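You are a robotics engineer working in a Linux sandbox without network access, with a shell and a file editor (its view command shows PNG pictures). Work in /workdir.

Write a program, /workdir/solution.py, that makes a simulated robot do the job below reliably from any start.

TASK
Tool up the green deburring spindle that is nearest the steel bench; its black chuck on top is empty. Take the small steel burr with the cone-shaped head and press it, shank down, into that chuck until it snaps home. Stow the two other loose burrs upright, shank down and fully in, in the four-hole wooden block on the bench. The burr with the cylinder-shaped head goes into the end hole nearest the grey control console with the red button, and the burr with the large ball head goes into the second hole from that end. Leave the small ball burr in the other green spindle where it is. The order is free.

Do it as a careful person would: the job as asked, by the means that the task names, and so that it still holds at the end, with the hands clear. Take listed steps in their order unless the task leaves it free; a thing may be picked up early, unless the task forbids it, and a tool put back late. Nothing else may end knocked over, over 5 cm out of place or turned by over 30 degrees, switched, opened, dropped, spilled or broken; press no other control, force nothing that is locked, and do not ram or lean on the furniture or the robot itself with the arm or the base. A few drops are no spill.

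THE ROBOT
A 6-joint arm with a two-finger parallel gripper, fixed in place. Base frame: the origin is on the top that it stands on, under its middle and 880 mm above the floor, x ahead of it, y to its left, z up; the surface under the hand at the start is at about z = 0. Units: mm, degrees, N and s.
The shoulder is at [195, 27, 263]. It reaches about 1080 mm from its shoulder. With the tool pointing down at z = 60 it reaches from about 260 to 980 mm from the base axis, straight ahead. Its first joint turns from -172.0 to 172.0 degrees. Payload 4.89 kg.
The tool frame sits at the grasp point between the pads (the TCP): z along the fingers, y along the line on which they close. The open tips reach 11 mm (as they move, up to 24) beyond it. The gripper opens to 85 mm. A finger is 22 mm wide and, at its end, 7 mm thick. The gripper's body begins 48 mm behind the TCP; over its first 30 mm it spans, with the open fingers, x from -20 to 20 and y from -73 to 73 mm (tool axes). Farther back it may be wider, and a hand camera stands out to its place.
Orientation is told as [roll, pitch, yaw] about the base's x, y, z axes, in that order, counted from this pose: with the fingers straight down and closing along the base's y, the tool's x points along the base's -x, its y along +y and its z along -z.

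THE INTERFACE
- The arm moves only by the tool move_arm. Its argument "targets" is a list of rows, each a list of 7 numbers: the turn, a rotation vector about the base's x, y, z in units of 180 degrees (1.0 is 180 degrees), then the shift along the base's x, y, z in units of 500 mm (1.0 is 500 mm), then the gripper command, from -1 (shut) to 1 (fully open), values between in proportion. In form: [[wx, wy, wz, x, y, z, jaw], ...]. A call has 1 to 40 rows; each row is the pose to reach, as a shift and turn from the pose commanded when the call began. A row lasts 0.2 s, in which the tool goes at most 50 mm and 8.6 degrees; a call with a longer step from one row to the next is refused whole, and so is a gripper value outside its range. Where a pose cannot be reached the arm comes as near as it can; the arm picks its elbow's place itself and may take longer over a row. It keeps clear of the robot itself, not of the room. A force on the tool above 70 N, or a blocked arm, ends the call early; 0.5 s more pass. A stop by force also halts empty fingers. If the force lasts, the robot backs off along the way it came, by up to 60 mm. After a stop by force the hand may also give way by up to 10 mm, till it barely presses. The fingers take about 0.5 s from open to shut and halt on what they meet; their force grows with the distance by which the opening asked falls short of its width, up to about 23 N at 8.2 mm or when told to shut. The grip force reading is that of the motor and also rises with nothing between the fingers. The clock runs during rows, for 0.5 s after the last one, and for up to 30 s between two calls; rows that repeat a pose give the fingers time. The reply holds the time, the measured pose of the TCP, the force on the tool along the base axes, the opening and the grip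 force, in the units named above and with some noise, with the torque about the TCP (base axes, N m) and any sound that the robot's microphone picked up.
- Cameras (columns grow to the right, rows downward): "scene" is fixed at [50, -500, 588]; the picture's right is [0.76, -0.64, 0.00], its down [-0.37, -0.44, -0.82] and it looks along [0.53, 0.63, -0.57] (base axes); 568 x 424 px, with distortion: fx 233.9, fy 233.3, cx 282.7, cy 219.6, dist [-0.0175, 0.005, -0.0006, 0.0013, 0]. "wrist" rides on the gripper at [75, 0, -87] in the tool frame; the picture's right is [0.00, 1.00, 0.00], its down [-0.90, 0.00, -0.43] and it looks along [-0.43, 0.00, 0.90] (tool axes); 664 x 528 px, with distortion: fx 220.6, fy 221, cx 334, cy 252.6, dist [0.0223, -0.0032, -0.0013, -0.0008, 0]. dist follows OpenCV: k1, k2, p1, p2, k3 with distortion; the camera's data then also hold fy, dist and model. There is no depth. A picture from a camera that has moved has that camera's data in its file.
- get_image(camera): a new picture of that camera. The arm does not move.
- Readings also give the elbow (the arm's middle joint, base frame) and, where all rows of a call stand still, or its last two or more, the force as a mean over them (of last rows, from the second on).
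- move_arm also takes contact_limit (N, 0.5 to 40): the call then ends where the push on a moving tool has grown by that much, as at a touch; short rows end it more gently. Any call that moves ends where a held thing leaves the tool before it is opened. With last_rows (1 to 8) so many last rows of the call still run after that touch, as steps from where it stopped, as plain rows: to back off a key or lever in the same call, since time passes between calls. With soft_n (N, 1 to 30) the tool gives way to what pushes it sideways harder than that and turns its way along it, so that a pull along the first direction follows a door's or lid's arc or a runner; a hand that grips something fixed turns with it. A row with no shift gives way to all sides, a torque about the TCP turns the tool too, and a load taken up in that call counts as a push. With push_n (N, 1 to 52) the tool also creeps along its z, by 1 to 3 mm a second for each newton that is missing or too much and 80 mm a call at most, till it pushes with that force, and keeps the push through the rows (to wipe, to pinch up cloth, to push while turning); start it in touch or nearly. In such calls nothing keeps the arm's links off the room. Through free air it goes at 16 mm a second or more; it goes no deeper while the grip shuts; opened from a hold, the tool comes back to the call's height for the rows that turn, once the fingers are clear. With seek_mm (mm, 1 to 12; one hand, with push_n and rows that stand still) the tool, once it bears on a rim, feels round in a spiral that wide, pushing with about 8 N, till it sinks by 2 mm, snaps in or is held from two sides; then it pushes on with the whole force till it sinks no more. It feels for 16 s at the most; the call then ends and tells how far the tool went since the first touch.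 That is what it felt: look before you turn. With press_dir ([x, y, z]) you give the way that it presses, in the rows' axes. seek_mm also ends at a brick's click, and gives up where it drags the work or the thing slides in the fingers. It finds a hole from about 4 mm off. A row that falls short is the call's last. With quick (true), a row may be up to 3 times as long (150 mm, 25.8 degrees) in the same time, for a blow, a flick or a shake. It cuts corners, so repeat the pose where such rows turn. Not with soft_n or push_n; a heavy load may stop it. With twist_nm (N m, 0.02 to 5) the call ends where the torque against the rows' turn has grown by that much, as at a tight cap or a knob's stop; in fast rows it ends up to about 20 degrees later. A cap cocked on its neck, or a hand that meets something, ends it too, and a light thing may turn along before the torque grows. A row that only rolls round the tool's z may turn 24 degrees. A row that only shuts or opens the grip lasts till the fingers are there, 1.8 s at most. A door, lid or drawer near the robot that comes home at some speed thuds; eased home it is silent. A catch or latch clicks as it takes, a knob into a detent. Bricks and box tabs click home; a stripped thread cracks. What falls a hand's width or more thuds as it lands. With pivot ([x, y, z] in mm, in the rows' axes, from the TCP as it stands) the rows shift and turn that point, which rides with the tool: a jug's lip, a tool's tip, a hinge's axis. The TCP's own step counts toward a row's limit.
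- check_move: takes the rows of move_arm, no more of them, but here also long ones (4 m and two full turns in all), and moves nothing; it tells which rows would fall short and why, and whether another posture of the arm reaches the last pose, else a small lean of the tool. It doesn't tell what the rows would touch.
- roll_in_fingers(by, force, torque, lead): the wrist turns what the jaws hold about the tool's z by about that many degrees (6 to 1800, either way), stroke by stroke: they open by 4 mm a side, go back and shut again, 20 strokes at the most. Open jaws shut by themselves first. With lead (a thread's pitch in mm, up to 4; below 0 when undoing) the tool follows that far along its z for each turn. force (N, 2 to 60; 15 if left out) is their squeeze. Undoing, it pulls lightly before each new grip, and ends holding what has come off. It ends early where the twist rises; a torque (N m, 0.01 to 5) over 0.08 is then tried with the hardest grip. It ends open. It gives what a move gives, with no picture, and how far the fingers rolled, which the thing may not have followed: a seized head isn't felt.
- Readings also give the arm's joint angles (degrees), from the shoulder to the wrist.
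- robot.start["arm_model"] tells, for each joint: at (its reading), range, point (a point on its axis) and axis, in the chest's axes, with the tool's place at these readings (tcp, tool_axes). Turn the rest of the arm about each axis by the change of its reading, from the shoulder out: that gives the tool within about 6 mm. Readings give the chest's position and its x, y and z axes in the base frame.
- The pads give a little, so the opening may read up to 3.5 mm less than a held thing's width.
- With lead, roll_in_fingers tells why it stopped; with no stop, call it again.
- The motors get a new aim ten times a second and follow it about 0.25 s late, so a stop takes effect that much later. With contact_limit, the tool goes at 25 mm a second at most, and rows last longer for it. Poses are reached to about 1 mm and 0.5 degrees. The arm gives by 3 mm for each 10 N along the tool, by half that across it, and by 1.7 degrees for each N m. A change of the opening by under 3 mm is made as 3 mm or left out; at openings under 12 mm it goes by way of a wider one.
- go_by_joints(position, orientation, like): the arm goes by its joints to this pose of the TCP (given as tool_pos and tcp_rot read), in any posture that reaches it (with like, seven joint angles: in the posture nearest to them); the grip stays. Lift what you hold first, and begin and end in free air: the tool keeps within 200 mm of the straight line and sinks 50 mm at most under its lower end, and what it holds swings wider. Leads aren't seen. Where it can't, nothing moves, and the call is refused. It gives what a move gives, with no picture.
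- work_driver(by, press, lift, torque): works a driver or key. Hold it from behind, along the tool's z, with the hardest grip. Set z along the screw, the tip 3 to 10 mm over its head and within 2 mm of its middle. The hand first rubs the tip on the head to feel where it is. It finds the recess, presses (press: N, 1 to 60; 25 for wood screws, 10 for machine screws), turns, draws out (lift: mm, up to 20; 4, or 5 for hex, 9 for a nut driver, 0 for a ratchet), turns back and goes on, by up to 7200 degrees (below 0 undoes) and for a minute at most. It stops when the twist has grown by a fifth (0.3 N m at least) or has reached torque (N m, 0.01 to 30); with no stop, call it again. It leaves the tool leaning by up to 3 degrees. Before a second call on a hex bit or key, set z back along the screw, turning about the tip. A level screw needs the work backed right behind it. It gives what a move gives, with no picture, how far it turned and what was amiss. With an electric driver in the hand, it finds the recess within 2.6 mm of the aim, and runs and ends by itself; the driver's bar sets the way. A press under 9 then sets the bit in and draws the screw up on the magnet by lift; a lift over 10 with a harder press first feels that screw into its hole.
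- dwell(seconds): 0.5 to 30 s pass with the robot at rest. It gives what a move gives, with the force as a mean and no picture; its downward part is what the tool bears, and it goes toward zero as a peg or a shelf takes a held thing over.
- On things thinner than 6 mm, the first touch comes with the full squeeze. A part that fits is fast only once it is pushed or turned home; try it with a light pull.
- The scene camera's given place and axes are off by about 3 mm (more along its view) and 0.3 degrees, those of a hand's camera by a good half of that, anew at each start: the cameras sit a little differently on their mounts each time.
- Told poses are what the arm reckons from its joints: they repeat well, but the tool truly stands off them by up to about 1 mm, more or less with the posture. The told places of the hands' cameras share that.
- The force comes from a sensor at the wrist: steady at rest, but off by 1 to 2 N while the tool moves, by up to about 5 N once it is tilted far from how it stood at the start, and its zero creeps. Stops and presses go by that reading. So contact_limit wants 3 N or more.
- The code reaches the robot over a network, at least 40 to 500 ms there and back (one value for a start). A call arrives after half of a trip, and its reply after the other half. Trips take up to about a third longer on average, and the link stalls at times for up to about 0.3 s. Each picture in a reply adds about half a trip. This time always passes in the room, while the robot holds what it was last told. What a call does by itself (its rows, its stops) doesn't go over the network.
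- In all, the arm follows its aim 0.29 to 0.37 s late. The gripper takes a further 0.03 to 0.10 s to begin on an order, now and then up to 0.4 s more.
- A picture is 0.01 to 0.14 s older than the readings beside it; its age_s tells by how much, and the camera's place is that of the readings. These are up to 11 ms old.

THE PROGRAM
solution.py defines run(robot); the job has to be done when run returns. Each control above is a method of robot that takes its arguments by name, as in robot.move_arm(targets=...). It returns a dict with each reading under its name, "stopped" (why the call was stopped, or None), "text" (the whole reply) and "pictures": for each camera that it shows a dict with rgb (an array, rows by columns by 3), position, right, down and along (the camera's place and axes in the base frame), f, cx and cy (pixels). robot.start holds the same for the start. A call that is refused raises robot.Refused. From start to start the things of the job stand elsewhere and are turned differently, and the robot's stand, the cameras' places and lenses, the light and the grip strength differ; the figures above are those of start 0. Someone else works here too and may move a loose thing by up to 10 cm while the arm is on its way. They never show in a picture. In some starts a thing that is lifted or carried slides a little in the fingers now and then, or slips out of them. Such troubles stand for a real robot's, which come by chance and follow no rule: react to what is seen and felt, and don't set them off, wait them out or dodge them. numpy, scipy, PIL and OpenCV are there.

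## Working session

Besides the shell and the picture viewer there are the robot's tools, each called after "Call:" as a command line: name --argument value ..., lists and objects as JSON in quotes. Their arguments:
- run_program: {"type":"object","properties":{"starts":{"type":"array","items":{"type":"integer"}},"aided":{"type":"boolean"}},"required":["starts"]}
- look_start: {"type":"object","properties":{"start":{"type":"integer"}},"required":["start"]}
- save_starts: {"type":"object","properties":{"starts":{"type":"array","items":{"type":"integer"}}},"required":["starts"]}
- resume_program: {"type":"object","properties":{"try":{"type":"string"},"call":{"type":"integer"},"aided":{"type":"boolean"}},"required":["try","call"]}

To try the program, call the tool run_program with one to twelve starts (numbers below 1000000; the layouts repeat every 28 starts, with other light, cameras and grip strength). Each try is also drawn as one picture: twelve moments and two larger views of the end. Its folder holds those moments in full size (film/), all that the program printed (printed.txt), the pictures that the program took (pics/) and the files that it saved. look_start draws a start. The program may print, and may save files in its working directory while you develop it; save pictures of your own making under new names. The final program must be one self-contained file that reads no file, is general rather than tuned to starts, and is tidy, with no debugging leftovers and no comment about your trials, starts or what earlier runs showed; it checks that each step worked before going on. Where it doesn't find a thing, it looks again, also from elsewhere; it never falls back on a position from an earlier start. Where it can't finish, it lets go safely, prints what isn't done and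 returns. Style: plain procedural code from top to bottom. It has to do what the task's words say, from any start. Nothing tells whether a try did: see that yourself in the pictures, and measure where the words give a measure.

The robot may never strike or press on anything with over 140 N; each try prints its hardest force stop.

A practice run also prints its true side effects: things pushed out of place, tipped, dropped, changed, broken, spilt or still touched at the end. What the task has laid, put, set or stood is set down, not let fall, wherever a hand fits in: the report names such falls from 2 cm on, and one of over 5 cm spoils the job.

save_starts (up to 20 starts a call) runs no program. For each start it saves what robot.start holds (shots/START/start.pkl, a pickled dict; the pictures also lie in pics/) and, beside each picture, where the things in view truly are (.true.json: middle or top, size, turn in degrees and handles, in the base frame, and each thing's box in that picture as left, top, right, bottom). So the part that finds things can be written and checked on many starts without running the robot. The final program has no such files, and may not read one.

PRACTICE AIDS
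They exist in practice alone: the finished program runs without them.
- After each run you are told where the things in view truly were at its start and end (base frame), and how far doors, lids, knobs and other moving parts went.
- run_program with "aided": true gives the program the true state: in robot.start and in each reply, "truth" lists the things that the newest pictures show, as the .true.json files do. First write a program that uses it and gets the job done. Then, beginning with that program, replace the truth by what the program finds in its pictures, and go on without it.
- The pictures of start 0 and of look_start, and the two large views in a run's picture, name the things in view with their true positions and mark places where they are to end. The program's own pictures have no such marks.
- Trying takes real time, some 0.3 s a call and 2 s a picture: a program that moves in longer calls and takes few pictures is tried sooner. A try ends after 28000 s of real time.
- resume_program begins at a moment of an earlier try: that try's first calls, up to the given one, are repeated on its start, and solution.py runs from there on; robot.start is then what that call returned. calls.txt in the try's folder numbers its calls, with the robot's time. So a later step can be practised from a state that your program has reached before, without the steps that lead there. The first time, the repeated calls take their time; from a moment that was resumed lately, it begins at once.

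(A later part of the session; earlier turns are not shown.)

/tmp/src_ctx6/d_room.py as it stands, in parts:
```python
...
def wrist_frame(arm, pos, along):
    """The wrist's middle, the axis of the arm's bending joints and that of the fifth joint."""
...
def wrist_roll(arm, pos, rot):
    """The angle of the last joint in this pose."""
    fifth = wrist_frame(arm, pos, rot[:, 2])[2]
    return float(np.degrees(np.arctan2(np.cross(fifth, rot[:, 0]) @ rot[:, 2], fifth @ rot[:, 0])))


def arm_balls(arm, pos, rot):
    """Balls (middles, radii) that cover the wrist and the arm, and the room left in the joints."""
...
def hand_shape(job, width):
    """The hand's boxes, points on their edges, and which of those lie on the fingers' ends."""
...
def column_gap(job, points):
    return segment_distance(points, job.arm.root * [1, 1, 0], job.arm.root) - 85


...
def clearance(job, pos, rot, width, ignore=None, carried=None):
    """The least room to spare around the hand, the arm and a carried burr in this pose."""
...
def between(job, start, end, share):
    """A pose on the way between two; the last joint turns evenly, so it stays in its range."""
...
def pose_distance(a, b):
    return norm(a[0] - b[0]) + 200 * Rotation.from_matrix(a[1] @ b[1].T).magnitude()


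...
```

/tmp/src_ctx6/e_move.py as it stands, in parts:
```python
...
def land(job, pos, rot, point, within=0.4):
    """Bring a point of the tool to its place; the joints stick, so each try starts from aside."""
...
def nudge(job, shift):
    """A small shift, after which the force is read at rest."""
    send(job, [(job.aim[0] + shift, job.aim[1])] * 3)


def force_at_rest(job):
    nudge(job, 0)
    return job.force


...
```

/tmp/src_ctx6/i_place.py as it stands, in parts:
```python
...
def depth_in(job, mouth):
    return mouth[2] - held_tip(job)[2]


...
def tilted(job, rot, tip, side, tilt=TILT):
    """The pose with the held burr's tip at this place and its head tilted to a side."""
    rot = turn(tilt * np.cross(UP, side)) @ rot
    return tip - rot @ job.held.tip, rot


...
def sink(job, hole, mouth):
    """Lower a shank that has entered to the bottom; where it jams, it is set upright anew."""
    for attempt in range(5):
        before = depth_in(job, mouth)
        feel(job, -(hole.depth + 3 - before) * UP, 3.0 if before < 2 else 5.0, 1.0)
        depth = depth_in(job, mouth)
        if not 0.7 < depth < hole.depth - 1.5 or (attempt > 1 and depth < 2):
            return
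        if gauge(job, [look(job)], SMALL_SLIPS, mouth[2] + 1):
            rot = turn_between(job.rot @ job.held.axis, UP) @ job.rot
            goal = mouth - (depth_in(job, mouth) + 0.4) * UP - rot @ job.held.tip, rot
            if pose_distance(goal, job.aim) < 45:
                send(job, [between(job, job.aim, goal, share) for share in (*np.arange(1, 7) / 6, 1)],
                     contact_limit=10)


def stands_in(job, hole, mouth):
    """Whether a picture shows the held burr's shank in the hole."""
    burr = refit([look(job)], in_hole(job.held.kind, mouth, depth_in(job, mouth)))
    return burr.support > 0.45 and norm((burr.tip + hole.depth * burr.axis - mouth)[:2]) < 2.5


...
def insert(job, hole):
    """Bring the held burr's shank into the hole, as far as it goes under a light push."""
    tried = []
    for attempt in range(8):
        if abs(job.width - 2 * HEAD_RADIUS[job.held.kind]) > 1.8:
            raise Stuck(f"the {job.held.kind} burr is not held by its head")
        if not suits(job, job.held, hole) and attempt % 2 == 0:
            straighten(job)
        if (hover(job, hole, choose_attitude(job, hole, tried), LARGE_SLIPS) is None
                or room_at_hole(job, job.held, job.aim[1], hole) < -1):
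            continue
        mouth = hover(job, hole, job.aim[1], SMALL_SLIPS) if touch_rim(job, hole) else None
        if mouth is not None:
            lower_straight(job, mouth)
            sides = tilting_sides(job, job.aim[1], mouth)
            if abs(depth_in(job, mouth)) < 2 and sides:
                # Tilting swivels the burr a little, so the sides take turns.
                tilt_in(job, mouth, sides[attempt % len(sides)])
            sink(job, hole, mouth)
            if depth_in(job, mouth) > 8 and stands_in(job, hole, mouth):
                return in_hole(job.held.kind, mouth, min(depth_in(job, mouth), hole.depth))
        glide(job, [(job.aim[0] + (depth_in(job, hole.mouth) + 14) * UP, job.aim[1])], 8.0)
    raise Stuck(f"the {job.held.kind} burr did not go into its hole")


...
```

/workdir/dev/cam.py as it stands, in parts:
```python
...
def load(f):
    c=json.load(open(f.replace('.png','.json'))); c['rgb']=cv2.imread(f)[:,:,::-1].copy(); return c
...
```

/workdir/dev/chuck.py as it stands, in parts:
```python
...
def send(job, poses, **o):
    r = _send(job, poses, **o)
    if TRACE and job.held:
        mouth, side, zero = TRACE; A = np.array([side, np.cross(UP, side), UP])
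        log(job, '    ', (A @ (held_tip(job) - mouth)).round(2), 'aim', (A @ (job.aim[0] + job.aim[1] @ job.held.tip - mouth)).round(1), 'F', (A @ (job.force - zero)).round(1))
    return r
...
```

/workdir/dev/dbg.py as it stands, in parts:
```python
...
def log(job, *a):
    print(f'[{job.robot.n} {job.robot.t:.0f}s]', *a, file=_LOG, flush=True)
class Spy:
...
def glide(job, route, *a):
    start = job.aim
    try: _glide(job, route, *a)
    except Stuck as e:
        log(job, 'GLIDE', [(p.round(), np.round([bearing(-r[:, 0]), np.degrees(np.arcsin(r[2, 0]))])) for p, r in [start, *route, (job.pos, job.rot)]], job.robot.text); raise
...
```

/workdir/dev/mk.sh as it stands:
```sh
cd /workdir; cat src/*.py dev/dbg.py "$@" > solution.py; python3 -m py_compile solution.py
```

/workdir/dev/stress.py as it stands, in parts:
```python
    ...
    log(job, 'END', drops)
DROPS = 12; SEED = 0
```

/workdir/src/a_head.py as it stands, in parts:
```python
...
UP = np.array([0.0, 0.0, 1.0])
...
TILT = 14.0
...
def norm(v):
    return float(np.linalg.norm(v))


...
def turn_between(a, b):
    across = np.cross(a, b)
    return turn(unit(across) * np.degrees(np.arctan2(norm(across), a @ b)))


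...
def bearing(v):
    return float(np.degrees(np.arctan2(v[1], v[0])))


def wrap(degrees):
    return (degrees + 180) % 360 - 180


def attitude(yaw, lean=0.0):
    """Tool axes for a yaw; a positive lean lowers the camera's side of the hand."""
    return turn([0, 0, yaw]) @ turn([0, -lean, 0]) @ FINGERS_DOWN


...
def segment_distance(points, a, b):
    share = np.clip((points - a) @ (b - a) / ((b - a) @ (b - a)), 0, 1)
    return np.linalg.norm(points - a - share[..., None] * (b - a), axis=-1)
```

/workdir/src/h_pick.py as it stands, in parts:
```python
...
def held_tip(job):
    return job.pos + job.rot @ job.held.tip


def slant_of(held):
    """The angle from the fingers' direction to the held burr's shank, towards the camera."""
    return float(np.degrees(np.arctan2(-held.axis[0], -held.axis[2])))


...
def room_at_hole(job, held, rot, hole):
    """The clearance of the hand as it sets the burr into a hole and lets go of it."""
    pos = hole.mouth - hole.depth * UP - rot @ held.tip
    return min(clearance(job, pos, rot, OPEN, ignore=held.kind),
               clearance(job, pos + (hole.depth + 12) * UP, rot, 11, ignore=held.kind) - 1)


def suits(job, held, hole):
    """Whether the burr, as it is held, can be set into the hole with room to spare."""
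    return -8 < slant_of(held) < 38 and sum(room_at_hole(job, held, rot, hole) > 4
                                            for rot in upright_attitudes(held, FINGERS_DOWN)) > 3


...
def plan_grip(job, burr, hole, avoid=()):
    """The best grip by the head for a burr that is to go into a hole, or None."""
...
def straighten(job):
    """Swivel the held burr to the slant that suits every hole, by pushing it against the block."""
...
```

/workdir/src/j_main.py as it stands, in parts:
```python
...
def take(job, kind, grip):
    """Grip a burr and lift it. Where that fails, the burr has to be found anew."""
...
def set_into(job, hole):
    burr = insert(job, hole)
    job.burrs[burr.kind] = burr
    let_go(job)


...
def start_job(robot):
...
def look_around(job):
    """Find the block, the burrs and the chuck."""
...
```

```bash
cd /workdir; cat > dev/chuck2.py <<'EOF'
def rel(job, mouth, side):
    A = np.array([side, np.cross(UP, side), UP])
    return ' '.join(f'{x:.1f}' for x in A @ (held_tip(job) - mouth)) + ' F ' + ' '.join(f'{x:.0f}' for x in A @ job.force)
NOTES = []
_settle = settle
def settle(job, upward):
    _settle(job, upward); NOTES.append(rel(job, *ARGS))
_tilt_in = tilt_in
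def tilt_in(job, mouth, side):
    global ARGS; ARGS = mouth, side; NOTES.clear()
    _tilt_in(job, mouth, side)
    log(job, 'TILT', round(wrap(bearing(side) - PLANE)), round(slant_of(job.held)), ' | '.join(NOTES + [rel(job, mouth, side)]))
def run(robot):
    global PLANE
    robot = Spy(robot); job = start_job(robot); look_around(job)
    PLANE = bearing(wrist_frame(job.arm, job.chuck.mouth + 40 * UP, -UP)[1]) - 90
    job.chuck.yaw = PLANE - 166
    try:
        for n in range(N):
            take(job, 'cone', plan_grip(job, job.burrs['cone'], job.chuck))
            set_into(job, job.chuck); log(job, 'IN')
    except Stuck as e: log(job, 'STUCK', e)
N = 5
EOF
sh dev/mk.sh dev/chuck2.py; cat > dev/csum.sh <<'EOF'
n=$(ls /workdir/runs | tail -1 | cut -d_ -f1)
for d in /workdir/runs/${n}_*; do echo == ${d##*/}; grep -E "TILT|IN$|STUCK|sink|RAISED|gauge False" $d/log.txt | sed -E 's/^\[([0-9]+) [0-9]+s\] +/\1 /; s/ +/ /g' | cut -c1-150 | awk '/TILT/{printf "\n"} {printf "%s ; ", $0}'; echo; done
EOF
```

```text
(no output)
```

Call:
run_program --starts '[53,47]' --aided true

```text
start 53: the program ran to its end; ended at 759 s after 332 calls; force stops 0; side effects: none; picture: runs/050_start53/film.png
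truly, at the start (base frame, mm): near spindle chuck middle [95.0, 378.0, 273.0], turned to 0.0 degrees (shut 0.0, open 360.0); cylinder burr middle [350.0, 139.0, 4.0], turned 0.0 degrees; fourth burr hole top [419.0, 220.0, 8.0], turned 0.0 degrees; large ball burr middle [330.0, -54.0, 23.0], turned 120.0 degrees; third burr hole top [383.0, 220.0, 8.0], turned 0.0 degrees; small ball burr middle [85.0, 730.0, 284.0], turned 0.0 degrees; far spindle chuck middle [85.0, 730.0, 267.0], turned to 0.0 degrees (shut 0.0, open 360.0); far spindle nose middle [85.0, 730.0, 201.0], turned to 0.0 degrees (shut -4.0, open 4.0); near spindle nose middle [95.0, 378.0, 204.0], turned to 0.0 degrees (shut -4.0, open 4.0)
truly, at the end (base frame, mm): near spindle chuck middle [95.0, 378.0, 273.0], turned to -6.1 degrees (shut 0.0, open 360.0); cylinder burr middle [350.0, 139.0, 4.0], turned 0.0 degrees; fourth burr hole top [419.0, 220.0, 8.0], turned 0.0 degrees; large ball burr middle [330.0, -54.0, 23.0], turned 120.0 degrees; third burr hole top [383.0, 220.0, 8.0], turned 0.0 degrees; cone burr middle [95.0, 378.0, 290.0], turned -96.0 degrees; near spindle nose middle [95.0, 378.0, 204.0], turned to 0.0 degrees (shut -4.0, open 4.0); far spindle nose middle [85.0, 730.0, 201.0], turned to 0.0 degrees (shut -4.0, open 4.0); far spindle air hose middle [154.0, 523.0, -93.0]
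truly, parts that move: near spindle chuck turns from 0 (shut) to 360 (open) degrees: 0 at the start, -6.1 to 0.2 on the way, -6.1 at the end; far spindle chuck turns from 0 (shut) to 360 (open) degrees: 0 at the start, 0 to 0 on the way, 0 at the end; far spindle nose turns from -4 (shut) to 4 (open) degrees: 0 at the start, 0 to 0 on the way, 0 at the end; near spindle nose turns from -4 (shut) to 4 (open) degrees: 0 at the start, -0.7 to 0.3 on the way, 0 at the end; near spindle switch turns from 0 (shut) to 80 (open) degrees: 0 at the start, 0 to 0 on the way, 0 at the end; far spindle switch turns from 0 (shut) to 80 (open) degrees: 0 at the start, 0 to 0 on the way, 0 at the end; near brush switch turns from 0 (shut) to 80 (open) degrees: 0 at the start, 0 to 0 on the way, 0 at the end; far brush switch turns from 0 (shut) to 80 (open) degrees: 0 at the start, 0 to 0 on the way, 0 at the end

start 47: the program ran to its end; ended at 795 s after 423 calls; force stops 0; side effects: none; picture: runs/050_start47/film.png
truly, at the start (base frame, mm): near spindle chuck middle [428.0, -45.0, 273.0], turned to 0.0 degrees (shut 0.0, open 360.0); cylinder burr middle [189.0, -300.0, 4.0], turned -90.0 degrees; fourth burr hole top [270.0, -369.0, 8.0], turned -90.0 degrees; large ball burr middle [289.0, -222.0, 23.0], turned -167.0 degrees; third burr hole top [270.0, -333.0, 8.0], turned -90.0 degrees; near spindle nose middle [428.0, -45.0, 204.0], turned to 0.0 degrees (shut -4.0, open 4.0); far spindle chuck middle [780.0, -35.0, 267.0], turned to 0.0 degrees (shut 0.0, open 360.0); far spindle nose middle [780.0, -35.0, 201.0], turned to 0.0 degrees (shut -4.0, open 4.0)
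truly, at the end (base frame, mm): near spindle chuck middle [428.0, -45.0, 273.0], turned to -3.9 degrees (shut 0.0, open 360.0); cylinder burr middle [189.0, -300.0, 4.0], turned -90.0 degrees; fourth burr hole top [270.0, -369.0, 8.0], turned -90.0 degrees; large ball burr middle [289.0, -222.0, 23.0], turned -167.0 degrees; third burr hole top [270.0, -333.0, 8.0], turned -90.0 degrees; cone burr middle [428.0, -45.0, 290.0], turned -154.0 degrees; near spindle nose middle [428.0, -45.0, 204.0], turned to 0.0 degrees (shut -4.0, open 4.0); small ball burr middle [780.0, -35.0, 284.0], turned -90.0 degrees; far spindle chuck middle [780.0, -35.0, 267.0], turned to 0.0 degrees (shut 0.0, open 360.0); far spindle nose middle [780.0, -35.0, 201.0], turned to 0.0 degrees (shut -4.0, open 4.0)
truly, parts that move: near spindle chuck turns from 0 (shut) to 360 (open) degrees: 0 at the start, -3.9 to 2.5 on the way, -3.9 at the end; near spindle nose turns from -4 (shut) to 4 (open) degrees: 0 at the start, -0.4 to 0.4 on the way, 0 at the end; far spindle chuck turns from 0 (shut) to 360 (open) degrees: 0 at the start, 0 to 0 on the way, 0 at the end; far spindle nose turns from -4 (shut) to 4 (open) degrees: 0 at the start, 0 to 0 on the way, 0 at the end; near spindle switch turns from 0 (shut) to 80 (open) degrees: 0 at the start, 0 to 0 on the way, 0 at the end; far spindle switch turns from 0 (shut) to 80 (open) degrees: 0 at the start, 0 to 0 on the way, 0 at the end; near brush switch turns from 0 (shut) to 80 (open) degrees: 0 at the start, 0 to 0 on the way, 0 at the end; far brush switch turns from 0 (shut) to 80 (open) degrees: 0 at the start, 0 to 0 on the way, 0 at the end
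```

```bash
cd /workdir; sh dev/csum.sh
```

```text
== 050_start47

87 TILT -15 15 -1.6 -0.5 -0.1 F -2 1 4 | 1.4 0.1 -1.4 F -3 0 4 | 0.9 0.2 -0.7 F 0 1 9 ; 88 sink [ 0.9 -0.5 -0.7] ; 
133 TILT -115 10 -2.1 -0.1 0.4 F 1 -0 1 | 1.2 0.2 -0.9 F -0 -1 2 | 1.1 -0.4 -4.4 F -0 0 0 ; 134 sink [ -0.5 -0.2 -16.6] ; 137 IN ; 
192 TILT -15 15 -2.0 0.2 0.3 F -3 0 3 | 1.2 -0.2 -0.8 F -4 1 4 | -0.0 -0.6 -3.7 F -1 1 0 ; 193 sink [ -0.2 -0.6 -16.7] ; 196 IN ; 
252 TILT -13 15 -1.5 0.4 0.4 F -3 0 4 | 1.1 -0.1 -1.0 F -3 0 3 | 0.3 -0.6 -3.6 F -1 0 -0 ; 256 sink [ -0.1 -0.6 -17. ] ; 259 IN ; 
309 TILT -20 15 -1.9 -0.2 0.3 F -3 -0 2 | 1.6 0.7 0.8 F -3 0 4 | 1.0 0.4 -0.0 F -0 -0 6 ; 310 sink [ 0.8 -0.4 -0. ] ; 
352 TILT -120 13 -1.7 0.2 -0.2 F 1 -0 3 | 1.4 0.2 -1.4 F 0 -1 2 | 0.8 0.2 -3.9 F 1 0 0 ; 353 sink [ -0.5 -0.8 -17. ] ; 356 IN ; 
416 TILT -20 15 -1.6 -0.1 -0.1 F -2 0 3 | 1.7 0.3 -1.0 F -4 -1 4 | 0.6 0.1 -3.3 F 0 0 2 ; 420 sink [ 0.1 -0.6 -17.1] ; 423 IN ; 
== 050_start53

91 TILT -16 16 -1.9 -0.5 0.4 F 2 1 3 | 1.2 -0.6 -1.0 F 1 1 3 | 0.4 0.2 -3.5 F 2 -1 0 ; 95 sink [ -0.4 -0.4 -17. ] ; 98 IN ; 
150 TILT -22 15 -1.9 0.2 0.6 F 1 1 3 | 1.4 0.2 -1.0 F 1 0 4 | 0.5 0.2 -2.7 F 3 0 5 ; 154 sink [ -0.4 0.3 -17. ] ; 157 IN ; 
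211 TILT -22 16 -1.7 -0.2 0.4 F 2 1 3 | 0.9 0.2 -0.8 F 1 1 4 | 0.5 0.3 -2.8 F 3 -1 4 ; 215 sink [ -0.7 0.2 -17.2] ; 218 IN ; 
273 TILT -21 16 -1.6 0.4 0.6 F 1 0 4 | 1.4 0.2 -1.0 F 1 1 4 | 1.2 0.1 -0.8 F 4 0 10 ; 277 sink [ 0.7 0.2 -0.5] ; 
322 TILT 19 13 -1.8 0.5 0.3 F 2 -0 1 | 1.3 -0.5 -0.8 F 0 1 2 | 1.4 0.0 -2.7 F 2 -0 3 ; 329 sink [ -0.1 -3.6 -17.2] ; 332 STUCK the arm did not reach its goal ; 
```

```bash
cd /workdir; cat > dev/chuck3.py <<'EOF'
def rel(job, mouth, side):
    A = np.array([side, np.cross(UP, side), UP])
    return ' '.join(f'{x:.1f}' for x in A @ (held_tip(job) - mouth)) + ' F' + f'{job.force[2]:.0f}'
def tilt_in(job, mouth, side):
    rot = job.aim[1]; notes = []
    glide(job, [(job.aim[0] + 4 * UP, rot)], 10.0)
    land(job, *tilted(job, rot, mouth - 1.8 * side + 2 * UP, side), job.held.tip, 0.35)
    zero = force_at_rest(job)[2]
    settle(job, zero + 0.9)
    for start, end, past, drop in ((TILT, TILT / 2, 0.8, 0.3), (TILT / 2, 0, 1.5, 2.1)):
        for _ in range(12):
            if (held_tip(job) - mouth) @ side > past or depth_in(job, mouth) > 1.8:
                break
            push = job.force[2] - zero
            nudge(job, 0.45 * side * (push < 3) + (0.25 if push > 1.5 else -0.1 if push < 0.3 else 0) * UP)
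        settle(job, zero + 2.2); notes.append(rel(job, mouth, side))
        tip = job.aim[0] + job.aim[1] @ job.held.tip
        back = (mouth + (0.4 + end / 10) * side - tip) * [1, 1, 0]
        poses = [tilted(job, rot, tip + share * back - share * drop * UP, side, start + share * (end - start))
                 for share in np.linspace(0, 1, 8)]
        send(job, poses + poses[-1:] * 3); notes.append(rel(job, mouth, side))
    log(job, 'TILT', round(wrap(bearing(side) - PLANE)), round(slant_of(job.held)), ' | '.join(notes))
def run(robot):
    global PLANE
    robot = Spy(robot); job = start_job(robot); look_around(job)
    PLANE = bearing(wrist_frame(job.arm, job.chuck.mouth + 40 * UP, -UP)[1]) - 90
    job.chuck.yaw = PLANE - 150
    try:
        for n in range(N):
            take(job, 'cone', plan_grip(job, job.burrs['cone'], job.chuck))
            set_into(job, job.chuck); log(job, 'IN')
    except Stuck as e: log(job, 'STUCK', e)
N = 6
EOF
sh dev/mk.sh dev/chuck3.py; grep GLIDE runs/050_start53/log.txt | cut -c1-700
```

```text
[332 758s] GLIDE [(array([ 94., 377., 312.]), array([-97.,   5.])), (array([ 94., 374., 337.]), array([-97.,   5.])), (array([ 94., 378., 318.]), array([-97.,  -1.]))] ['tcp_rot: [-0.3, -0.8, -97.0]', 'joint angles: [64.1, -16.1, 0.0, 122.3, 105.4, 90.0, 161.1]', 'elbow: [1.8, -103.1, 671.1]', "out of reach, approached as far as the arm can: row 3 (row 3: the arm would meet the robot's body; short by 9.0 mm and 0.0 degrees)", "joints allow a turn about the tool's z of: [10.0, -330.0]"]
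```

Call:
run_program --starts '[53,47]' --aided true

```text
start 53: the program ran to its end; ended at 1144 s after 548 calls; force stops 0; side effects: none; picture: runs/051_start53/film.png
truly, at the start (base frame, mm): near spindle chuck middle [95.0, 378.0, 273.0], turned to 0.0 degrees (shut 0.0, open 360.0); cylinder burr middle [350.0, 139.0, 4.0], turned 0.0 degrees; fourth burr hole top [419.0, 220.0, 8.0], turned 0.0 degrees; large ball burr middle [330.0, -54.0, 23.0], turned 120.0 degrees; third burr hole top [383.0, 220.0, 8.0], turned 0.0 degrees; small ball burr middle [85.0, 730.0, 284.0], turned 0.0 degrees; far spindle chuck middle [85.0, 730.0, 267.0], turned to 0.0 degrees (shut 0.0, open 360.0); far spindle nose middle [85.0, 730.0, 201.0], turned to 0.0 degrees (shut -4.0, open 4.0); near spindle nose middle [95.0, 378.0, 204.0], turned to 0.0 degrees (shut -4.0, open 4.0)
truly, at the end (base frame, mm): near spindle chuck middle [95.0, 378.0, 273.0], turned to -11.6 degrees (shut 0.0, open 360.0); cylinder burr middle [350.0, 139.0, 4.0], turned 0.0 degrees; fourth burr hole top [419.0, 220.0, 8.0], turned 0.0 degrees; large ball burr middle [330.0, -54.0, 23.0], turned 120.0 degrees; third burr hole top [383.0, 220.0, 8.0], turned 0.0 degrees; cone burr middle [95.0, 378.0, 290.0], turned -57.0 degrees; near spindle nose middle [95.0, 378.0, 204.0], turned to 0.0 degrees (shut -4.0, open 4.0); far spindle nose middle [85.0, 730.0, 201.0], turned to 0.0 degrees (shut -4.0, open 4.0)
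truly, parts that move: near spindle chuck turns from 0 (shut) to 360 (open) degrees: 0 at the start, -11.9 to 0 on the way, -11.6 at the end; far spindle chuck turns from 0 (shut) to 360 (open) degrees: 0 at the start, 0 to 0 on the way, 0 at the end; far spindle nose turns from -4 (shut) to 4 (open) degrees: 0 at the start, 0 to 0 on the way, 0 at the end; near spindle nose turns from -4 (shut) to 4 (open) degrees: 0 at the start, -0.4 to 0.4 on the way, 0 at the end; near spindle switch turns from 0 (shut) to 80 (open) degrees: 0 at the start, 0 to 0 on the way, 0 at the end; far spindle switch turns from 0 (shut) to 80 (open) degrees: 0 at the start, 0 to 0 on the way, 0 at the end; near brush switch turns from 0 (shut) to 80 (open) degrees: 0 at the start, 0 to 0 on the way, 0 at the end; far brush switch turns from 0 (shut) to 80 (open) degrees: 0 at the start, 0 to 0 on the way, 0 at the end

start 47: the program ran to its end; ended at 317 s after 174 calls; force stops 0; side effects: none; picture: runs/051_start47/film.png
truly, at the start (base frame, mm): near spindle chuck middle [428.0, -45.0, 273.0], turned to 0.0 degrees (shut 0.0, open 360.0); cylinder burr middle [189.0, -300.0, 4.0], turned -90.0 degrees; fourth burr hole top [270.0, -369.0, 8.0], turned -90.0 degrees; large ball burr middle [289.0, -222.0, 23.0], turned -167.0 degrees; third burr hole top [270.0, -333.0, 8.0], turned -90.0 degrees; near spindle nose middle [428.0, -45.0, 204.0], turned to 0.0 degrees (shut -4.0, open 4.0); far spindle chuck middle [780.0, -35.0, 267.0], turned to 0.0 degrees (shut 0.0, open 360.0); far spindle nose middle [780.0, -35.0, 201.0], turned to 0.0 degrees (shut -4.0, open 4.0)
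truly, at the end (base frame, mm): near spindle chuck middle [428.0, -45.0, 273.0], turned to 10.4 degrees (shut 0.0, open 360.0); cylinder burr middle [189.0, -300.0, 4.0], turned -90.0 degrees; fourth burr hole top [270.0, -369.0, 8.0], turned -90.0 degrees; large ball burr middle [289.0, -222.0, 23.0], turned -167.0 degrees; third burr hole top [270.0, -333.0, 8.0], turned -90.0 degrees; cone burr middle [428.0, -45.0, 290.0], turned -75.0 degrees; near spindle nose middle [428.0, -45.0, 204.0], turned to -0.0 degrees (shut -4.0, open 4.0); small ball burr middle [780.0, -35.0, 284.0], turned -90.0 degrees; far spindle chuck middle [780.0, -35.0, 267.0], turned to 0.0 degrees (shut 0.0, open 360.0); far spindle nose middle [780.0, -35.0, 201.0], turned to 0.0 degrees (shut -4.0, open 4.0)
truly, parts that move: near spindle chuck turns from 0 (shut) to 360 (open) degrees: 0 at the start, 0 to 10.4 on the way, 10.4 at the end; near spindle nose turns from -4 (shut) to 4 (open) degrees: 0 at the start, -0.3 to 0.3 on the way, -0 at the end; far spindle chuck turns from 0 (shut) to 360 (open) degrees: 0 at the start, 0 to 0 on the way, 0 at the end; far spindle nose turns from -4 (shut) to 4 (open) degrees: 0 at the start, 0 to 0 on the way, 0 at the end; near spindle switch turns from 0 (shut) to 80 (open) degrees: 0 at the start, 0 to 0 on the way, 0 at the end; far spindle switch turns from 0 (shut) to 80 (open) degrees: 0 at the start, 0 to 0 on the way, 0 at the end; near brush switch turns from 0 (shut) to 80 (open) degrees: 0 at the start, 0 to 0 on the way, 0 at the end; far brush switch turns from 0 (shut) to 80 (open) degrees: 0 at the start, 0 to 0 on the way, 0 at the end
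```

```bash
cd /workdir; sh dev/csum.sh
```

```text
== 051_start47

86 TILT 65 14 1.1 -0.5 -1.1 F4 | 1.4 -0.1 -1.6 F1 | 2.2 0.2 -1.8 F3 | 1.6 0.2 -3.0 F5 ; 96 sink [ 0.7 0.1 -17.1] ; 99 IN ; 
153 TILT 65 14 0.6 -0.3 -1.0 F4 | 1.6 0.0 -1.7 F1 | 1.5 -0.1 -1.8 F4 | 1.2 0.3 -4.9 F0 ; 168 sink [ 0.5 0.5 -8.4] ; 171 IN ; 174 STUCK the cone burr was not where it had been seen ; 
== 051_start53

91 TILT 65 15 1.6 -0.4 -1.3 F2 | 2.3 -0.5 -1.8 F2 | 2.3 -0.5 -1.8 F2 | 2.2 -0.5 -1.1 F10 ; 98 sink [-1. 1.1 -0.8] ; 
156 TILT 25 13 1.5 -0.2 -1.2 F2 | 0.9 0.2 -1.3 F4 | 1.5 0.2 -1.8 F3 | -0.5 -0.0 -4.5 F-1 ; 160 sink [ 0.1 -1.2 -17.1] ; 163 IN ; 
217 TILT 65 15 1.9 -0.5 -1.6 F1 | 1.6 -0.0 -1.5 F2 | 1.6 -0.0 -1.5 F2 | 1.1 -0.3 -0.6 F9 ; 221 sink [-0.3 0.1 -0.6] ; 
277 TILT 33 11 0.9 0.2 -0.7 F2 | 0.6 1.1 -0.7 F3 | 2.0 1.3 -1.4 F2 | -0.5 1.2 -3.6 F0 ; 281 sink [ -0.3 -0.9 -17. ] ; 284 IN ; 
347 TILT 66 15 1.2 0.1 -1.1 F1 | 0.8 0.2 -1.3 F2 | 2.0 0.0 -1.4 F2 | 0.6 0.3 -3.3 F3 ; 348 sink [ 0.1 0. -16.7] ; 351 IN ; 
409 TILT 66 15 1.6 0.3 -1.6 F1 | 1.6 0.3 -1.8 F2 | 1.6 0.3 -1.8 F2 | 1.6 0.5 -2.6 F7 ; 419 sink [ -0.2 0.1 -17. ] ; 422 IN ; 
480 TILT 60 15 2.3 -0.3 -1.4 F1 | 1.1 -0.7 -1.2 F1 | 1.7 -0.8 -1.4 F1 | 0.7 -0.9 -2.6 F4 ; 484 sink [ 0.8 0. -17.2] ; 487 IN ; 
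541 TILT 59 15 2.2 -0.1 -1.5 F1 | 1.7 -0.6 -1.5 F2 | 1.7 -0.6 -1.5 F2 | 2.3 -2.0 -1.2 F9 ; 545 sink [ 0.4 0.3 -17.8] ; 548 IN ; 
```

```bash
cd /workdir; grep -v sight runs/050_start53/log.txt | tail -12 | cut -c1-140; cat > dev/t20.py <<'EOF'
exec(open('/workdir/dev/off.py').read())
job=Record(**pickle.load(open('/workdir/runs/050_start53/job.pkl','rb'))); job.burrs={}
def terms(pos,rot):
    boxes, points, ends = hand_shape(job, 11); points = pos + points @ rot.T
    middles, radii, room, upper_arm = arm_balls(job.arm, pos, rot)
    mid=wrist_frame(job.arm,pos,rot[:,2])[0]
    return np.round([room, norm((mid-job.arm.root)[:2]), wrist_roll(job.arm,pos,rot), column_gap(job, points[::3]).min() - 15,(column_gap(job, middles[:32]) - radii[:32]).min() - 26,
            segment_distance(points[::5], *upper_arm).min() - 80,(segment_distance(middles[:13], *upper_arm) - radii[:13]).min() - 70, clearance(job,pos,rot,11)],1)
for p,y,l in (((94,377,312),-97,5),((94,374,337),-97,5),((94,378,318),-97,-1),((94,378,318),-97,1),((94,378,337),-97,15),((94,378,337),-53,15),((94,378,337),-53,5),((94,378,337),-53,-5)):
    print(p,y,l,terms(np.array(p,float),attitude(y,l)))
EOF
python3 dev/t20.py
```

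```text
[291 682s]   touch True [ 7.6  0.5 47.1]
[297 690s]   gauge True tip [ 7.6  0.5 47.1] ax [-13.  -0.] tilt 0.3 w 10.4 err [ 0.1 -1.2 -0.3] 1
[297 690s]   hover [ 0.06 -0.28  0.  ] yaw -187
[302 701s]   lower_straight [-0.4  0.1  0.2]
[322 739s]   tilt_in [ 0.2  1.4 -2.7]
[322 739s] TILT 19 13 -1.8 0.5 0.3 F 2 -0 1 | 1.3 -0.5 -0.8 F 0 1 2 | 1.4 0.0 -2.7 F 2 -0 3
[324 741s]   gauge True tip [ 1.9  0.1 48. ] ax [-4. -0.] tilt 9.0 w 10.4 err [-1.1 -2.9 -0.2] 5
[327 747s]   gauge True tip [-3.8  0.4 48. ] ax [ 5. -0.] tilt 9.7 w 10.4 err [-0.8 -4.1 -0.7] 2
[329 754s]   sink [ -0.1  -3.6 -17.2]
[330 754s]   stands_in True
[332 758s] GLIDE [(array([ 94., 377., 312.]), array([-97.,   5.])), (array([ 94., 374., 337.]), array([-97.,   5.])), (array([ 94., 378., 31
[332 758s] STUCK the arm did not reach its goal
(94, 377, 312) -97 5 [ 13.8 399.6 162.2 253.2 209.6 246.7 211.8   3.7]
(94, 374, 337) -97 5 [ 14.  396.6 162.  260.5 219.8 251.4 221.    0.4]
(94, 378, 318) -97 -1 [ 15.  375.3 161.  246.5 197.4 240.6 200.2 -15. ]
(94, 378, 318) -97 1 [ 14.6 383.7 161.4 249.8 202.8 243.7 205.2  -6.9]
(94, 378, 337) -97 15 [ 11.5 442.1 164.5 266.5 240.5 263.1 240.6  11.5]
(94, 378, 337) -53 15 [ 49.8 428.  126.2 264.5 231.5 254.8 232.   25.1]
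(94, 378, 337) -53 5 [ 55.8 395.4 120.2 255.8 217.3 243.  218.7  -3.1]
(94, 378, 337) -53 -5 [ 61.4 364.1 114.1 246.7 200.9 226.8 203.4 -30.2]
```

```bash
cd /workdir; grep -c "not where" runs/03[4-8]_*/printed.txt runs/044_*/printed.txt runs/047_*/printed.txt | grep -v ":0"; for d in runs/03[4-8]_* runs/044_* runs/047_*; do python3 - $d <<'EOF'
import pickle,sys,os,numpy as np
d=sys.argv[1]
if os.path.exists(d+'/views.pkl'):
    V=pickle.load(open(d+'/views.pkl','rb')); out=[]
    log=open(d+'/log.txt').read().split('\n')
    for k,s in (('large ball burr','ball'),('cylinder burr','cylinder'),('cone burr','cone')):
        g=[int(l[1:].split()[0]) for l in log if f'grasp {s} ' in l]
        P=[v['truth'][k]['centre'] for v in V if k in v['truth'] and g and v['n']<g[0]]
        if P and np.ptp(P,axis=0).max()>3: out.append((s,P[0],P[-1]))
    if out: print(d,out)
EOF
done
```

```text
(no output)
```

```bash
cd /workdir; for d in runs/047_*; do python3 - $d <<'EOF'
import pickle,sys,os,numpy as np
d=sys.argv[1]
V=pickle.load(open(d+'/views.pkl','rb'))
print(d[-7:],[[v['truth'][k]['centre'] for v in V[3:] if k in v['truth']][0] for k in ('large ball burr','cylinder burr','cone burr')])
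EOF
done
```

```text
start45 [[264.0, -285.0, 23.0], [346.0, -78.0, 4.0], [375.0, 7.0, 33.0]]
start46 [[129.0, -312.0, 23.0], [189.0, -350.0, 4.0], [270.0, -311.0, 33.0]]
start47 [[289.0, -222.0, 23.0], [189.0, -300.0, 4.0], [270.0, -261.0, 33.0]]
start48 [[103.0, -343.0, 23.0], [189.0, -300.0, 4.0], [270.0, -261.0, 33.0]]
start50 [[421.0, -61.0, 23.0], [350.0, 139.0, 4.0], [311.0, 220.0, 33.0]]
start52 [[278.0, -336.0, 23.0], [346.0, -149.0, 4.0], [376.0, -64.0, 33.0]]
start53 [[330.0, -54.0, 23.0], [350.0, 139.0, 4.0], [311.0, 220.0, 33.0]]
start56 [[178.0, -267.0, 23.0], [189.0, -300.0, 4.0], [270.0, -261.0, 33.0]]
```

```bash
cd /workdir; python3 - <<'EOF'
p='src/i_place.py'; s=open(p).read()
old=s[s.index("            rot = turn_between(job.rot @ job.held.axis, UP) @ job.rot\n"):s.index("def stands_in")]
new='''            rot = turn_between(job.rot @ job.held.axis, UP) @ job.rot
            goal = mouth - (depth_in(job, mouth) + 0.4) * UP - rot @ job.held.tip, rot
            if pose_distance(goal, job.aim) < 45 and room_at_hole(job, job.held, rot, hole) > -3:
                shares = (*np.arange(1, 7) / 6, 1)
                send(job, [between(job, job.aim, goal, share) for share in shares], contact_limit=10)


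'''
s=s.replace(old,new)
s=s.replace('''    tried = []
    for attempt in range(8):
        if abs(job.width''','''    tried, swivelled = [], False
    for attempt in range(8):
        if abs(job.width''')
s=s.replace('''        if not suits(job, job.held, hole) and attempt % 2 == 0:
            straighten(job)
''','''        swivelled = not swivelled and not suits(job, job.held, hole)
        if swivelled:
            straighten(job)
''')
open(p,'w').write(s)
EOF
sed -i 's/^DROPS = 12; SEED = 0/DROPS = 12; SEED = 1/' dev/stress.py; sh dev/mk.sh dev/stress.py; cat dev/ssum.sh
```

```text
n=${1:-$(ls /workdir/runs | tail -1 | cut -d_ -f1)}
for d in /workdir/runs/${n}_*; do echo "== $d"; grep -E "FOUND|GIVEUP|stuck|newcom|pinch|laid|!!|END|grasp.*False|DROP" $d/log.txt | sed -E "s/ +/ /g; s/^\[([0-9]+) [0-9]+s\]/\1/; s/\[ /[/g; s/ \]/]/g; s/array//g; s/np.float64//g; s/\.,//g; s/\.\]/]/g; s/[()]//g; s/ ,/,/g" | cut -c1-130; done
```

Call:
run_program --starts '[47,50,52]' --aided true

```text
start 47: the program ran to its end; ended at 1158 s after 419 calls; force stops 0; side effects: burr cone tipped; picture: runs/052_start47/film.png
truly, at the start (base frame, mm): near spindle chuck middle [428.0, -45.0, 273.0], turned to 0.0 degrees (shut 0.0, open 360.0); cylinder burr middle [189.0, -300.0, 4.0], turned -90.0 degrees; fourth burr hole top [270.0, -369.0, 8.0], turned -90.0 degrees; large ball burr middle [289.0, -222.0, 23.0], turned -167.0 degrees; third burr hole top [270.0, -333.0, 8.0], turned -90.0 degrees; near spindle nose middle [428.0, -45.0, 204.0], turned to 0.0 degrees (shut -4.0, open 4.0); far spindle chuck middle [780.0, -35.0, 267.0], turned to 0.0 degrees (shut 0.0, open 360.0); far spindle nose middle [780.0, -35.0, 201.0], turned to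 0.0 degrees (shut -4.0, open 4.0)
truly, at the end (base frame, mm): near spindle chuck middle [428.0, -45.0, 273.0], turned to 0.0 degrees (shut 0.0, open 360.0); cylinder burr middle [230.0, -214.0, 4.0], turned -109.0 degrees; fourth burr hole top [270.0, -369.0, 8.0], turned -90.0 degrees; large ball burr middle [273.0, -280.0, 51.0], turned 168.0 degrees; third burr hole top [270.0, -333.0, 8.0], turned -90.0 degrees; cone burr middle [240.0, -377.0, 5.0], turned -165.0 degrees; near spindle nose middle [428.0, -45.0, 204.0], turned to 0.0 degrees (shut -4.0, open 4.0); green parts tray middle [40.0, -625.0, 20.0], turned -91.0 degrees; far spindle air hose middle [573.0, -104.0, -93.0]; float air hose middle [575.0, -101.0, -102.0]
truly, parts that move: near spindle chuck turns from 0 (shut) to 360 (open) degrees: 0 at the start, 0 to 0 on the way, 0 at the end; near spindle nose turns from -4 (shut) to 4 (open) degrees: 0 at the start, 0 to 0 on the way, 0 at the end; far spindle chuck turns from 0 (shut) to 360 (open) degrees: 0 at the start, 0 to 0 on the way, 0 at the end; far spindle nose turns from -4 (shut) to 4 (open) degrees: 0 at the start, 0 to 0 on the way, 0 at the end; near spindle switch turns from 0 (shut) to 80 (open) degrees: 0 at the start, 0 to 0 on the way, 0 at the end; far spindle switch turns from 0 (shut) to 80 (open) degrees: 0 at the start, 0 to 0 on the way, 0 at the end; near brush switch turns from 0 (shut) to 80 (open) degrees: 0 at the start, 0 to 0 on the way, 0 at the end; far brush switch turns from 0 (shut) to 80 (open) degrees: 0 at the start, 0 to 0 on the way, 0 at the end

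start 50: the program ran to its end; ended at 2182 s after 701 calls; force stops 2, the hardest at 70 N; side effects: burr cone tipped; picture: runs/052_start50/film.png
truly, at the start (base frame, mm): near spindle chuck middle [95.0, 378.0, 273.0], turned to 0.0 degrees (shut 0.0, open 360.0); cylinder burr middle [350.0, 139.0, 4.0], turned 0.0 degrees; fourth burr hole top [419.0, 220.0, 8.0], turned 0.0 degrees; large ball burr middle [421.0, -61.0, 23.0], turned -17.0 degrees; third burr hole top [383.0, 220.0, 8.0], turned 0.0 degrees; near spindle switch middle [515.0, 169.0, 110.0], turned to 0.0 degrees (shut 0.0, open 80.0); near spindle nose middle [95.0, 378.0, 204.0], turned to 0.0 degrees (shut -4.0, open 4.0); far spindle switch middle [590.0, 169.0, 110.0], turned to 0.0 degrees (shut 0.0, open 80.0)
truly, at the end (base frame, mm): cylinder burr middle [325.0, 220.0, 32.0], turned -120.0 degrees; fourth burr hole top [419.0, 220.0, 8.0], turned 0.0 degrees; large ball burr middle [299.0, 192.0, 20.0], turned 152.0 degrees; third burr hole top [383.0, 220.0, 8.0], turned 0.0 degrees; green parts tray middle [675.0, -10.0, 20.0], turned -1.0 degrees; far spindle switch middle [590.0, 169.0, 110.0], turned to 0.0 degrees (shut 0.0, open 80.0); near brush switch middle [665.0, 169.0, 110.0], turned to 0.0 degrees (shut 0.0, open 80.0); finished casting middle [770.0, 40.0, 27.0], turned -2.0 degrees; cone burr middle [376.0, 193.0, 5.0], turned -70.0 degrees
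truly, parts that move: near spindle chuck turns from 0 (shut) to 360 (open) degrees: 0 at the start, 0 to 0 on the way, 0 at the end; near spindle switch turns from 0 (shut) to 80 (open) degrees: 0 at the start, 0 to 0 on the way, 0 at the end; near spindle nose turns from -4 (shut) to 4 (open) degrees: 0 at the start, 0 to 0 on the way, 0 at the end; far spindle switch turns from 0 (shut) to 80 (open) degrees: 0 at the start, 0 to 0 on the way, 0 at the end; near brush switch turns from 0 (shut) to 80 (open) degrees: 0 at the start, 0 to 0 on the way, 0 at the end; console emergency stop button slides from 0 (shut) to 6 (open) mm: 0 at the start, 0 to 0 on the way, 0 at the end; far brush switch turns from 0 (shut) to 80 (open) degrees: 0 at the start, 0 to 0 on the way, 0 at the end; reset button slides from 0 (shut) to 4 (open) mm: -0 at the start, -0 to -0 on the way, -0 at the end

start 52: the program ran to its end; ended at 1076 s after 418 calls; force stops 0; side effects: burr cone tipped; picture: runs/052_start52/film.png
truly, at the start (base frame, mm): near spindle chuck middle [334.0, 201.0, 273.0], turned to 0.0 degrees (shut 0.0, open 360.0); cylinder burr middle [346.0, -149.0, 4.0], turned -45.0 degrees; fourth burr hole top [452.0, -141.0, 8.0], turned -45.0 degrees; large ball burr middle [278.0, -336.0, 23.0], turned -37.0 degrees; third burr hole top [426.0, -115.0, 8.0], turned -45.0 degrees; near spindle switch middle [484.0, -245.0, 110.0], turned to 0.0 degrees (shut 0.0, open 80.0); far spindle switch middle [537.0, -298.0, 110.0], turned to 0.0 degrees (shut 0.0, open 80.0); near brush switch middle [590.0, -351.0, 110.0], turned to 0.0 degrees (shut 0.0, open 80.0)
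truly, at the end (base frame, mm): cylinder burr middle [394.0, -78.0, 32.0], turned 175.0 degrees; fourth burr hole top [452.0, -141.0, 8.0], turned -45.0 degrees; large ball burr middle [400.0, -162.0, 5.0], turned -22.0 degrees; third burr hole top [426.0, -115.0, 8.0], turned -45.0 degrees; cone burr middle [453.0, -95.0, 5.0], turned -136.0 degrees; near spindle switch middle [484.0, -245.0, 110.0], turned to 0.0 degrees (shut 0.0, open 80.0); far spindle switch middle [537.0, -298.0, 110.0], turned to 0.0 degrees (shut 0.0, open 80.0); near brush switch middle [590.0, -351.0, 110.0], turned to 0.0 degrees (shut 0.0, open 80.0); far brush switch middle [643.0, -404.0, 110.0], turned to 0.0 degrees (shut 0.0, open 80.0); green parts tray middle [470.0, -484.0, 20.0], turned -46.0 degrees
truly, parts that move: near spindle chuck turns from 0 (shut) to 360 (open) degrees: 0 at the start, 0 to 0 on the way, 0 at the end; near spindle switch turns from 0 (shut) to 80 (open) degrees: 0 at the start, 0 to 0 on the way, 0 at the end; far spindle switch turns from 0 (shut) to 80 (open) degrees: 0 at the start, 0 to 0 on the way, 0 at the end; near brush switch turns from 0 (shut) to 80 (open) degrees: 0 at the start, 0 to 0 on the way, 0 at the end; near spindle nose turns from -4 (shut) to 4 (open) degrees: 0 at the start, 0 to 0 on the way, 0 at the end; console emergency stop button slides from 0 (shut) to 6 (open) mm: 0 at the start, 0 to 0 on the way, 0 at the end; far brush switch turns from 0 (shut) to 80 (open) degrees: 0 at the start, 0 to 0 on the way, 0 at the end; far spindle nose turns from -4 (shut) to 4 (open) degrees: 0 at the start, 0 to 0 on the way, 0 at the end
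```

```bash
cd /workdir; sh dev/ssum.sh
```

```text
== /workdir/runs/052_start47
53 REFOUND ball 0.78, [24 57 39], 159 true [24 56 23], 0
53 FOUND ball 0.78, 'err', 0, 'az', 159 true [24 56 23], 0 calls 12
81 REFOUND cylinder 0.86, [-57 38 5], 153 true [-43 31 4], 87
81 FOUND cylinder 0.86, 'err', 1, 'az', 153 true [-43 31 4], 87 calls 12
109 REFOUND cone 0.87, [-12 -16 62], -7 true [-12 -16 53], 0
109 FOUND cone 0.87, 'err', 0, 'az', -7 true [-12 -16 53], 0 calls 13
136 REFOUND ball 0.82, [17 29 67], 17 true [17 29 51], 0
136 FOUND ball 0.82, 'err', 1, 'az', 17 true [17 29 51], 0 calls 12
166 REFOUND cylinder 0.83, [-28 67 5], 90 true [-28 52 4], 87
166 FOUND cylinder 0.83, 'err', 1, 'az', 90 true [-28 52 4], 87 calls 13
195 REFOUND cone 0.87, [-0 -19 32], -38 true [-7 -13 32], 88
195 FOUND cone 0.87, 'err', 0, 'az', -38 true [-7 -13 32], 88 calls 12
223 REFOUND ball 0.86, [32 -10 39], 85 true [32 -11 23], 0
223 FOUND ball 0.86, 'err', 1, 'az', 85 true [32 -11 23], 0 calls 13
223 pinch [-28. 67. 5] 90 24.0, 90, 0, -7.5, 56.0, -2.2
241 laid [-65. 32. 5]
253 REFOUND cylinder 0.87, [-65 31 5], 89 true [-66 16 4], 87
253 FOUND cylinder 0.87, 'err', 1, 'az', 89 true [-66 16 4], 87 calls 12
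282 REFOUND cylinder 0.89, [-16 42 33], -104 true [-12 57 32], 86
282 FOUND cylinder 0.89, 'err', 1, 'az', -104 true [-12 57 32], 86 calls 12
310 REFOUND cone 0.93, [61 80 6], 75 true [59 71 5], 86
310 FOUND cone 0.93, 'err', 0, 'az', 75 true [59 71 5], 86 calls 12
337 REFOUND ball 0.76, [3 35 67], -96 true [3 35 51], 0
337 FOUND ball 0.76, 'err', 1, 'az', -96 true [3 35 51], 0 calls 13
337 pinch [-16. 42. 33] -104 14, 0, 0, 0, 19, 1.6
355 laid [-69. -2. 5]
367 REFOUND cylinder 0.9, [-69 -3 5], -104 true [-65 12 4], 87
367 FOUND cylinder 0.9, 'err', 0, 'az', -104 true [-65 12 4], 87 calls 12
396 REFOUND cylinder 0.89, [-27 93 5], -28 true [-40 101 4], 87
396 FOUND cylinder 0.89, 'err', 1, 'az', -28 true [-40 101 4], 87 calls 12
419 REFOUND cone 0.83, [-30 -53 5], 93 true [-30 -62 5], 86
419 FOUND cone 0.83, 'err', 0, 'az', 93 true [-30 -62 5], 86 calls 12
419 END 12
== /workdir/runs/052_start50
56 REFOUND ball 0.72, [-26 -38 39], 64 true [-27 -37 23], 0
56 FOUND ball 0.72, 'err', 2, 'az', 64 true [-27 -37 23], 0 calls 12
86 REFOUND cylinder 0.86, [47 19 5], -99 true [50 35 4], 87
86 FOUND cylinder 0.86, 'err', 1, 'az', -99 true [50 35 4], 87 calls 13
111 REFOUND cone 0.8, [-28 -34 5], -78 true [-30 -25 5], 86
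111 FOUND cone 0.8, 'err', 1, 'az', -78 true [-30 -25 5], 86 calls 12
142 REFOUND ball 0.78, [13 -36 34], -63 true [5 -20 33], 86
142 FOUND ball 0.78, 'err', 1, 'az', -63 true [5 -20 33], 86 calls 13
170 REFOUND cylinder 0.88, [-68 10 4], 177 true [-53 11 4], 87
170 FOUND cylinder 0.88, 'err', 2, 'az', 177 true [-53 11 4], 87 calls 12
170 pinch [-28. -34. 5] -78 25.0, 72, 0, 7.5, 58.0, -4.5
186 grasp cone False 58.0
186 stuck the cone burr was not where it had been seen
199 REFOUND cone 0.71, [-25 -29 5], -76 true [-27 -20 5], 85
199 FOUND cone 0.71, 'err', 1, 'az', -76 true [-27 -20 5], 85 calls 13
199 pinch [-25. -29. 5] -76 25.0, 72, 0, 7.5, 58.0, -9.5
208 grasp cone False 58.0
208 stuck the cone burr was not where it had been seen
221 REFOUND cone 0.69, [-25 -30 6], -76 true [-27 -20 5], 85
221 FOUND cone 0.69, 'err', 1, 'az', -76 true [-27 -20 5], 85 calls 13
221 pinch [-25. -30. 6] -76 25.0, 72, 0, -7.5, 58.0, -13.6
[234] !! stopped in row 1: the force on the tool passed its limit at 70 N the readings are from after the stop; the commanded pose
236 grasp cone False 58.3
236 stuck the cone burr was not where it had been seen
254 REFOUND cone 0.72, [-25 -23 6], -75 true [-28 -14 5], 86
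254 FOUND cone 0.72, 'err', 0, 'az', -75 true [-28 -14 5], 86 calls 18
254 pinch [-25. -23. 6] -75 25.0, 72, 0, -7.5, 58.0, -16.6
[267] !! stopped in row 1: the force on the tool passed its limit at 70 N the readings are from after the stop; the commanded pose
269 grasp cone False 58.0
269 stuck the cone burr was not where it had been seen
269 GIVEUP cone [-27 -10 5], 85
294 REFOUND ball 0.86, [-66 107 5], 23 true [-80 101 5], 86
294 FOUND ball 0.86, 'err', 2, 'az', 23 true [-80 101 5], 86 calls 13
378 REFOUND cylinder 0.62, [-24 -21 3], -78 true [0 41 32], 87
378 FOUND cylinder 0.62, 'err', 60, 'az', -78 true [0 41 32], 87 calls 68
458 REFOUND ball 0.86, [57 26 4], -33 true [43 36 5], 86
458 FOUND ball 0.86, 'err', 2, 'az', -33 true [43 36 5], 86 calls 64
527 REFOUND cylinder None true [0 41 32], 87
527 FOUND cylinder None true [0 41 32], 87 calls 69
527 GIVEUP cylinder [0 41 32], 87
557 REFOUND ball 0.83, [-162 75 5], -161 true [-145 82 5], 86
557 FOUND ball 0.83, 'err', 1, 'az', -161 true [-145 82 5], 86 calls 12
585 REFOUND ball 0.88, [-74 27 5], -170 true [-58 31 5], 86
585 FOUND ball 0.88, 'err', 2, 'az', -170 true [-58 31 5], 86 calls 12
613 REFOUND ball 0.86, [59 52 5], 74 true [54 37 5], 86
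613 FOUND ball 0.86, 'err', 1, 'az', 74 true [54 37 5], 86 calls 12
701 REFOUND ball None true [-28 67 20], 148
701 FOUND ball None true [-28 67 20], 148 calls 71
701 END 11
== /workdir/runs/052_start52
50 REFOUND ball 0.8, [7 -8 67], 14 true [7 -8 51], 0
50 FOUND ball 0.8, 'err', 1, 'az', 14 true [7 -8 51], 0 calls 12
79 REFOUND cylinder 0.86, [46 79 5], 76 true [42 64 4], 87
79 FOUND cylinder 0.86, 'err', 1, 'az', 76 true [42 64 4], 87 calls 12
106 REFOUND cone 0.81, [7 34 33], -76 true [5 42 33], 86
106 FOUND cone 0.81, 'err', 0, 'az', -76 true [5 42 33], 86 calls 13
133 REFOUND ball 0.91, [83 43 6], -11 true [67 47 5], 86
133 FOUND ball 0.91, 'err', 1, 'az', -11 true [67 47 5], 86 calls 13
162 REFOUND cylinder 0.82, [-26 35 5], -75 true [-31 50 4], 87
162 FOUND cylinder 0.82, 'err', 1, 'az', -75 true [-31 50 4], 87 calls 12
190 REFOUND cone 0.87, [15 26 34], -38 true [8 31 33], 86
190 FOUND cone 0.87, 'err', 1, 'az', -38 true [8 31 33], 86 calls 12
220 REFOUND ball 0.85, [-62 -54 6], 167 true [-46 -57 5], 86
220 FOUND ball 0.85, 'err', 1, 'az', 167 true [-46 -57 5], 86 calls 13
220 pinch [-26. 35. 5] -75 3, 40, -15, 0, 34, 1.0
235 grasp cylinder False 34.1
235 stuck the cylinder burr was not where it had been seen
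247 REFOUND cylinder 0.88, [-33 17 5], -101 true [-31 33 4], 87
247 FOUND cylinder 0.88, 'err', 0, 'az', -101 true [-31 33 4], 87 calls 12
247 pinch [-33. 17. 5] -101 24.0, 98, 0, -7.5, 56.0, -3.2
265 laid [-68. -2. 5]
277 REFOUND cylinder 0.88, [-69 -1 5], -101 true [-66 14 4], 87
277 FOUND cylinder 0.88, 'err', 1, 'az', -101 true [-66 14 4], 87 calls 12
305 REFOUND cylinder 0.86, [-45 30 5], -106 true [-42 45 4], 87
305 FOUND cylinder 0.86, 'err', 1, 'az', -106 true [-42 45 4], 87 calls 12
333 REFOUND cone 0.84, [36 102 6], 38 true [30 97 5], 86
333 FOUND cone 0.84, 'err', 1, 'az', 38 true [30 97 5], 86 calls 12
361 REFOUND ball 0.9, [-67 -39 6], -157 true [-52 -32 5], 86
361 FOUND ball 0.9, 'err', 1, 'az', -157 true [-52 -32 5], 86 calls 12
389 REFOUND cylinder 0.78, [-8 21 34], -137 true [3 31 32], 87
389 FOUND cylinder 0.78, 'err', 1, 'az', -137 true [3 31 32], 87 calls 12
418 REFOUND cone 0.73, [32 -31 6], -94 true [33 -23 5], 86
418 FOUND cone 0.73, 'err', 0, 'az', -94 true [33 -23 5], 86 calls 12
418 END 12
```

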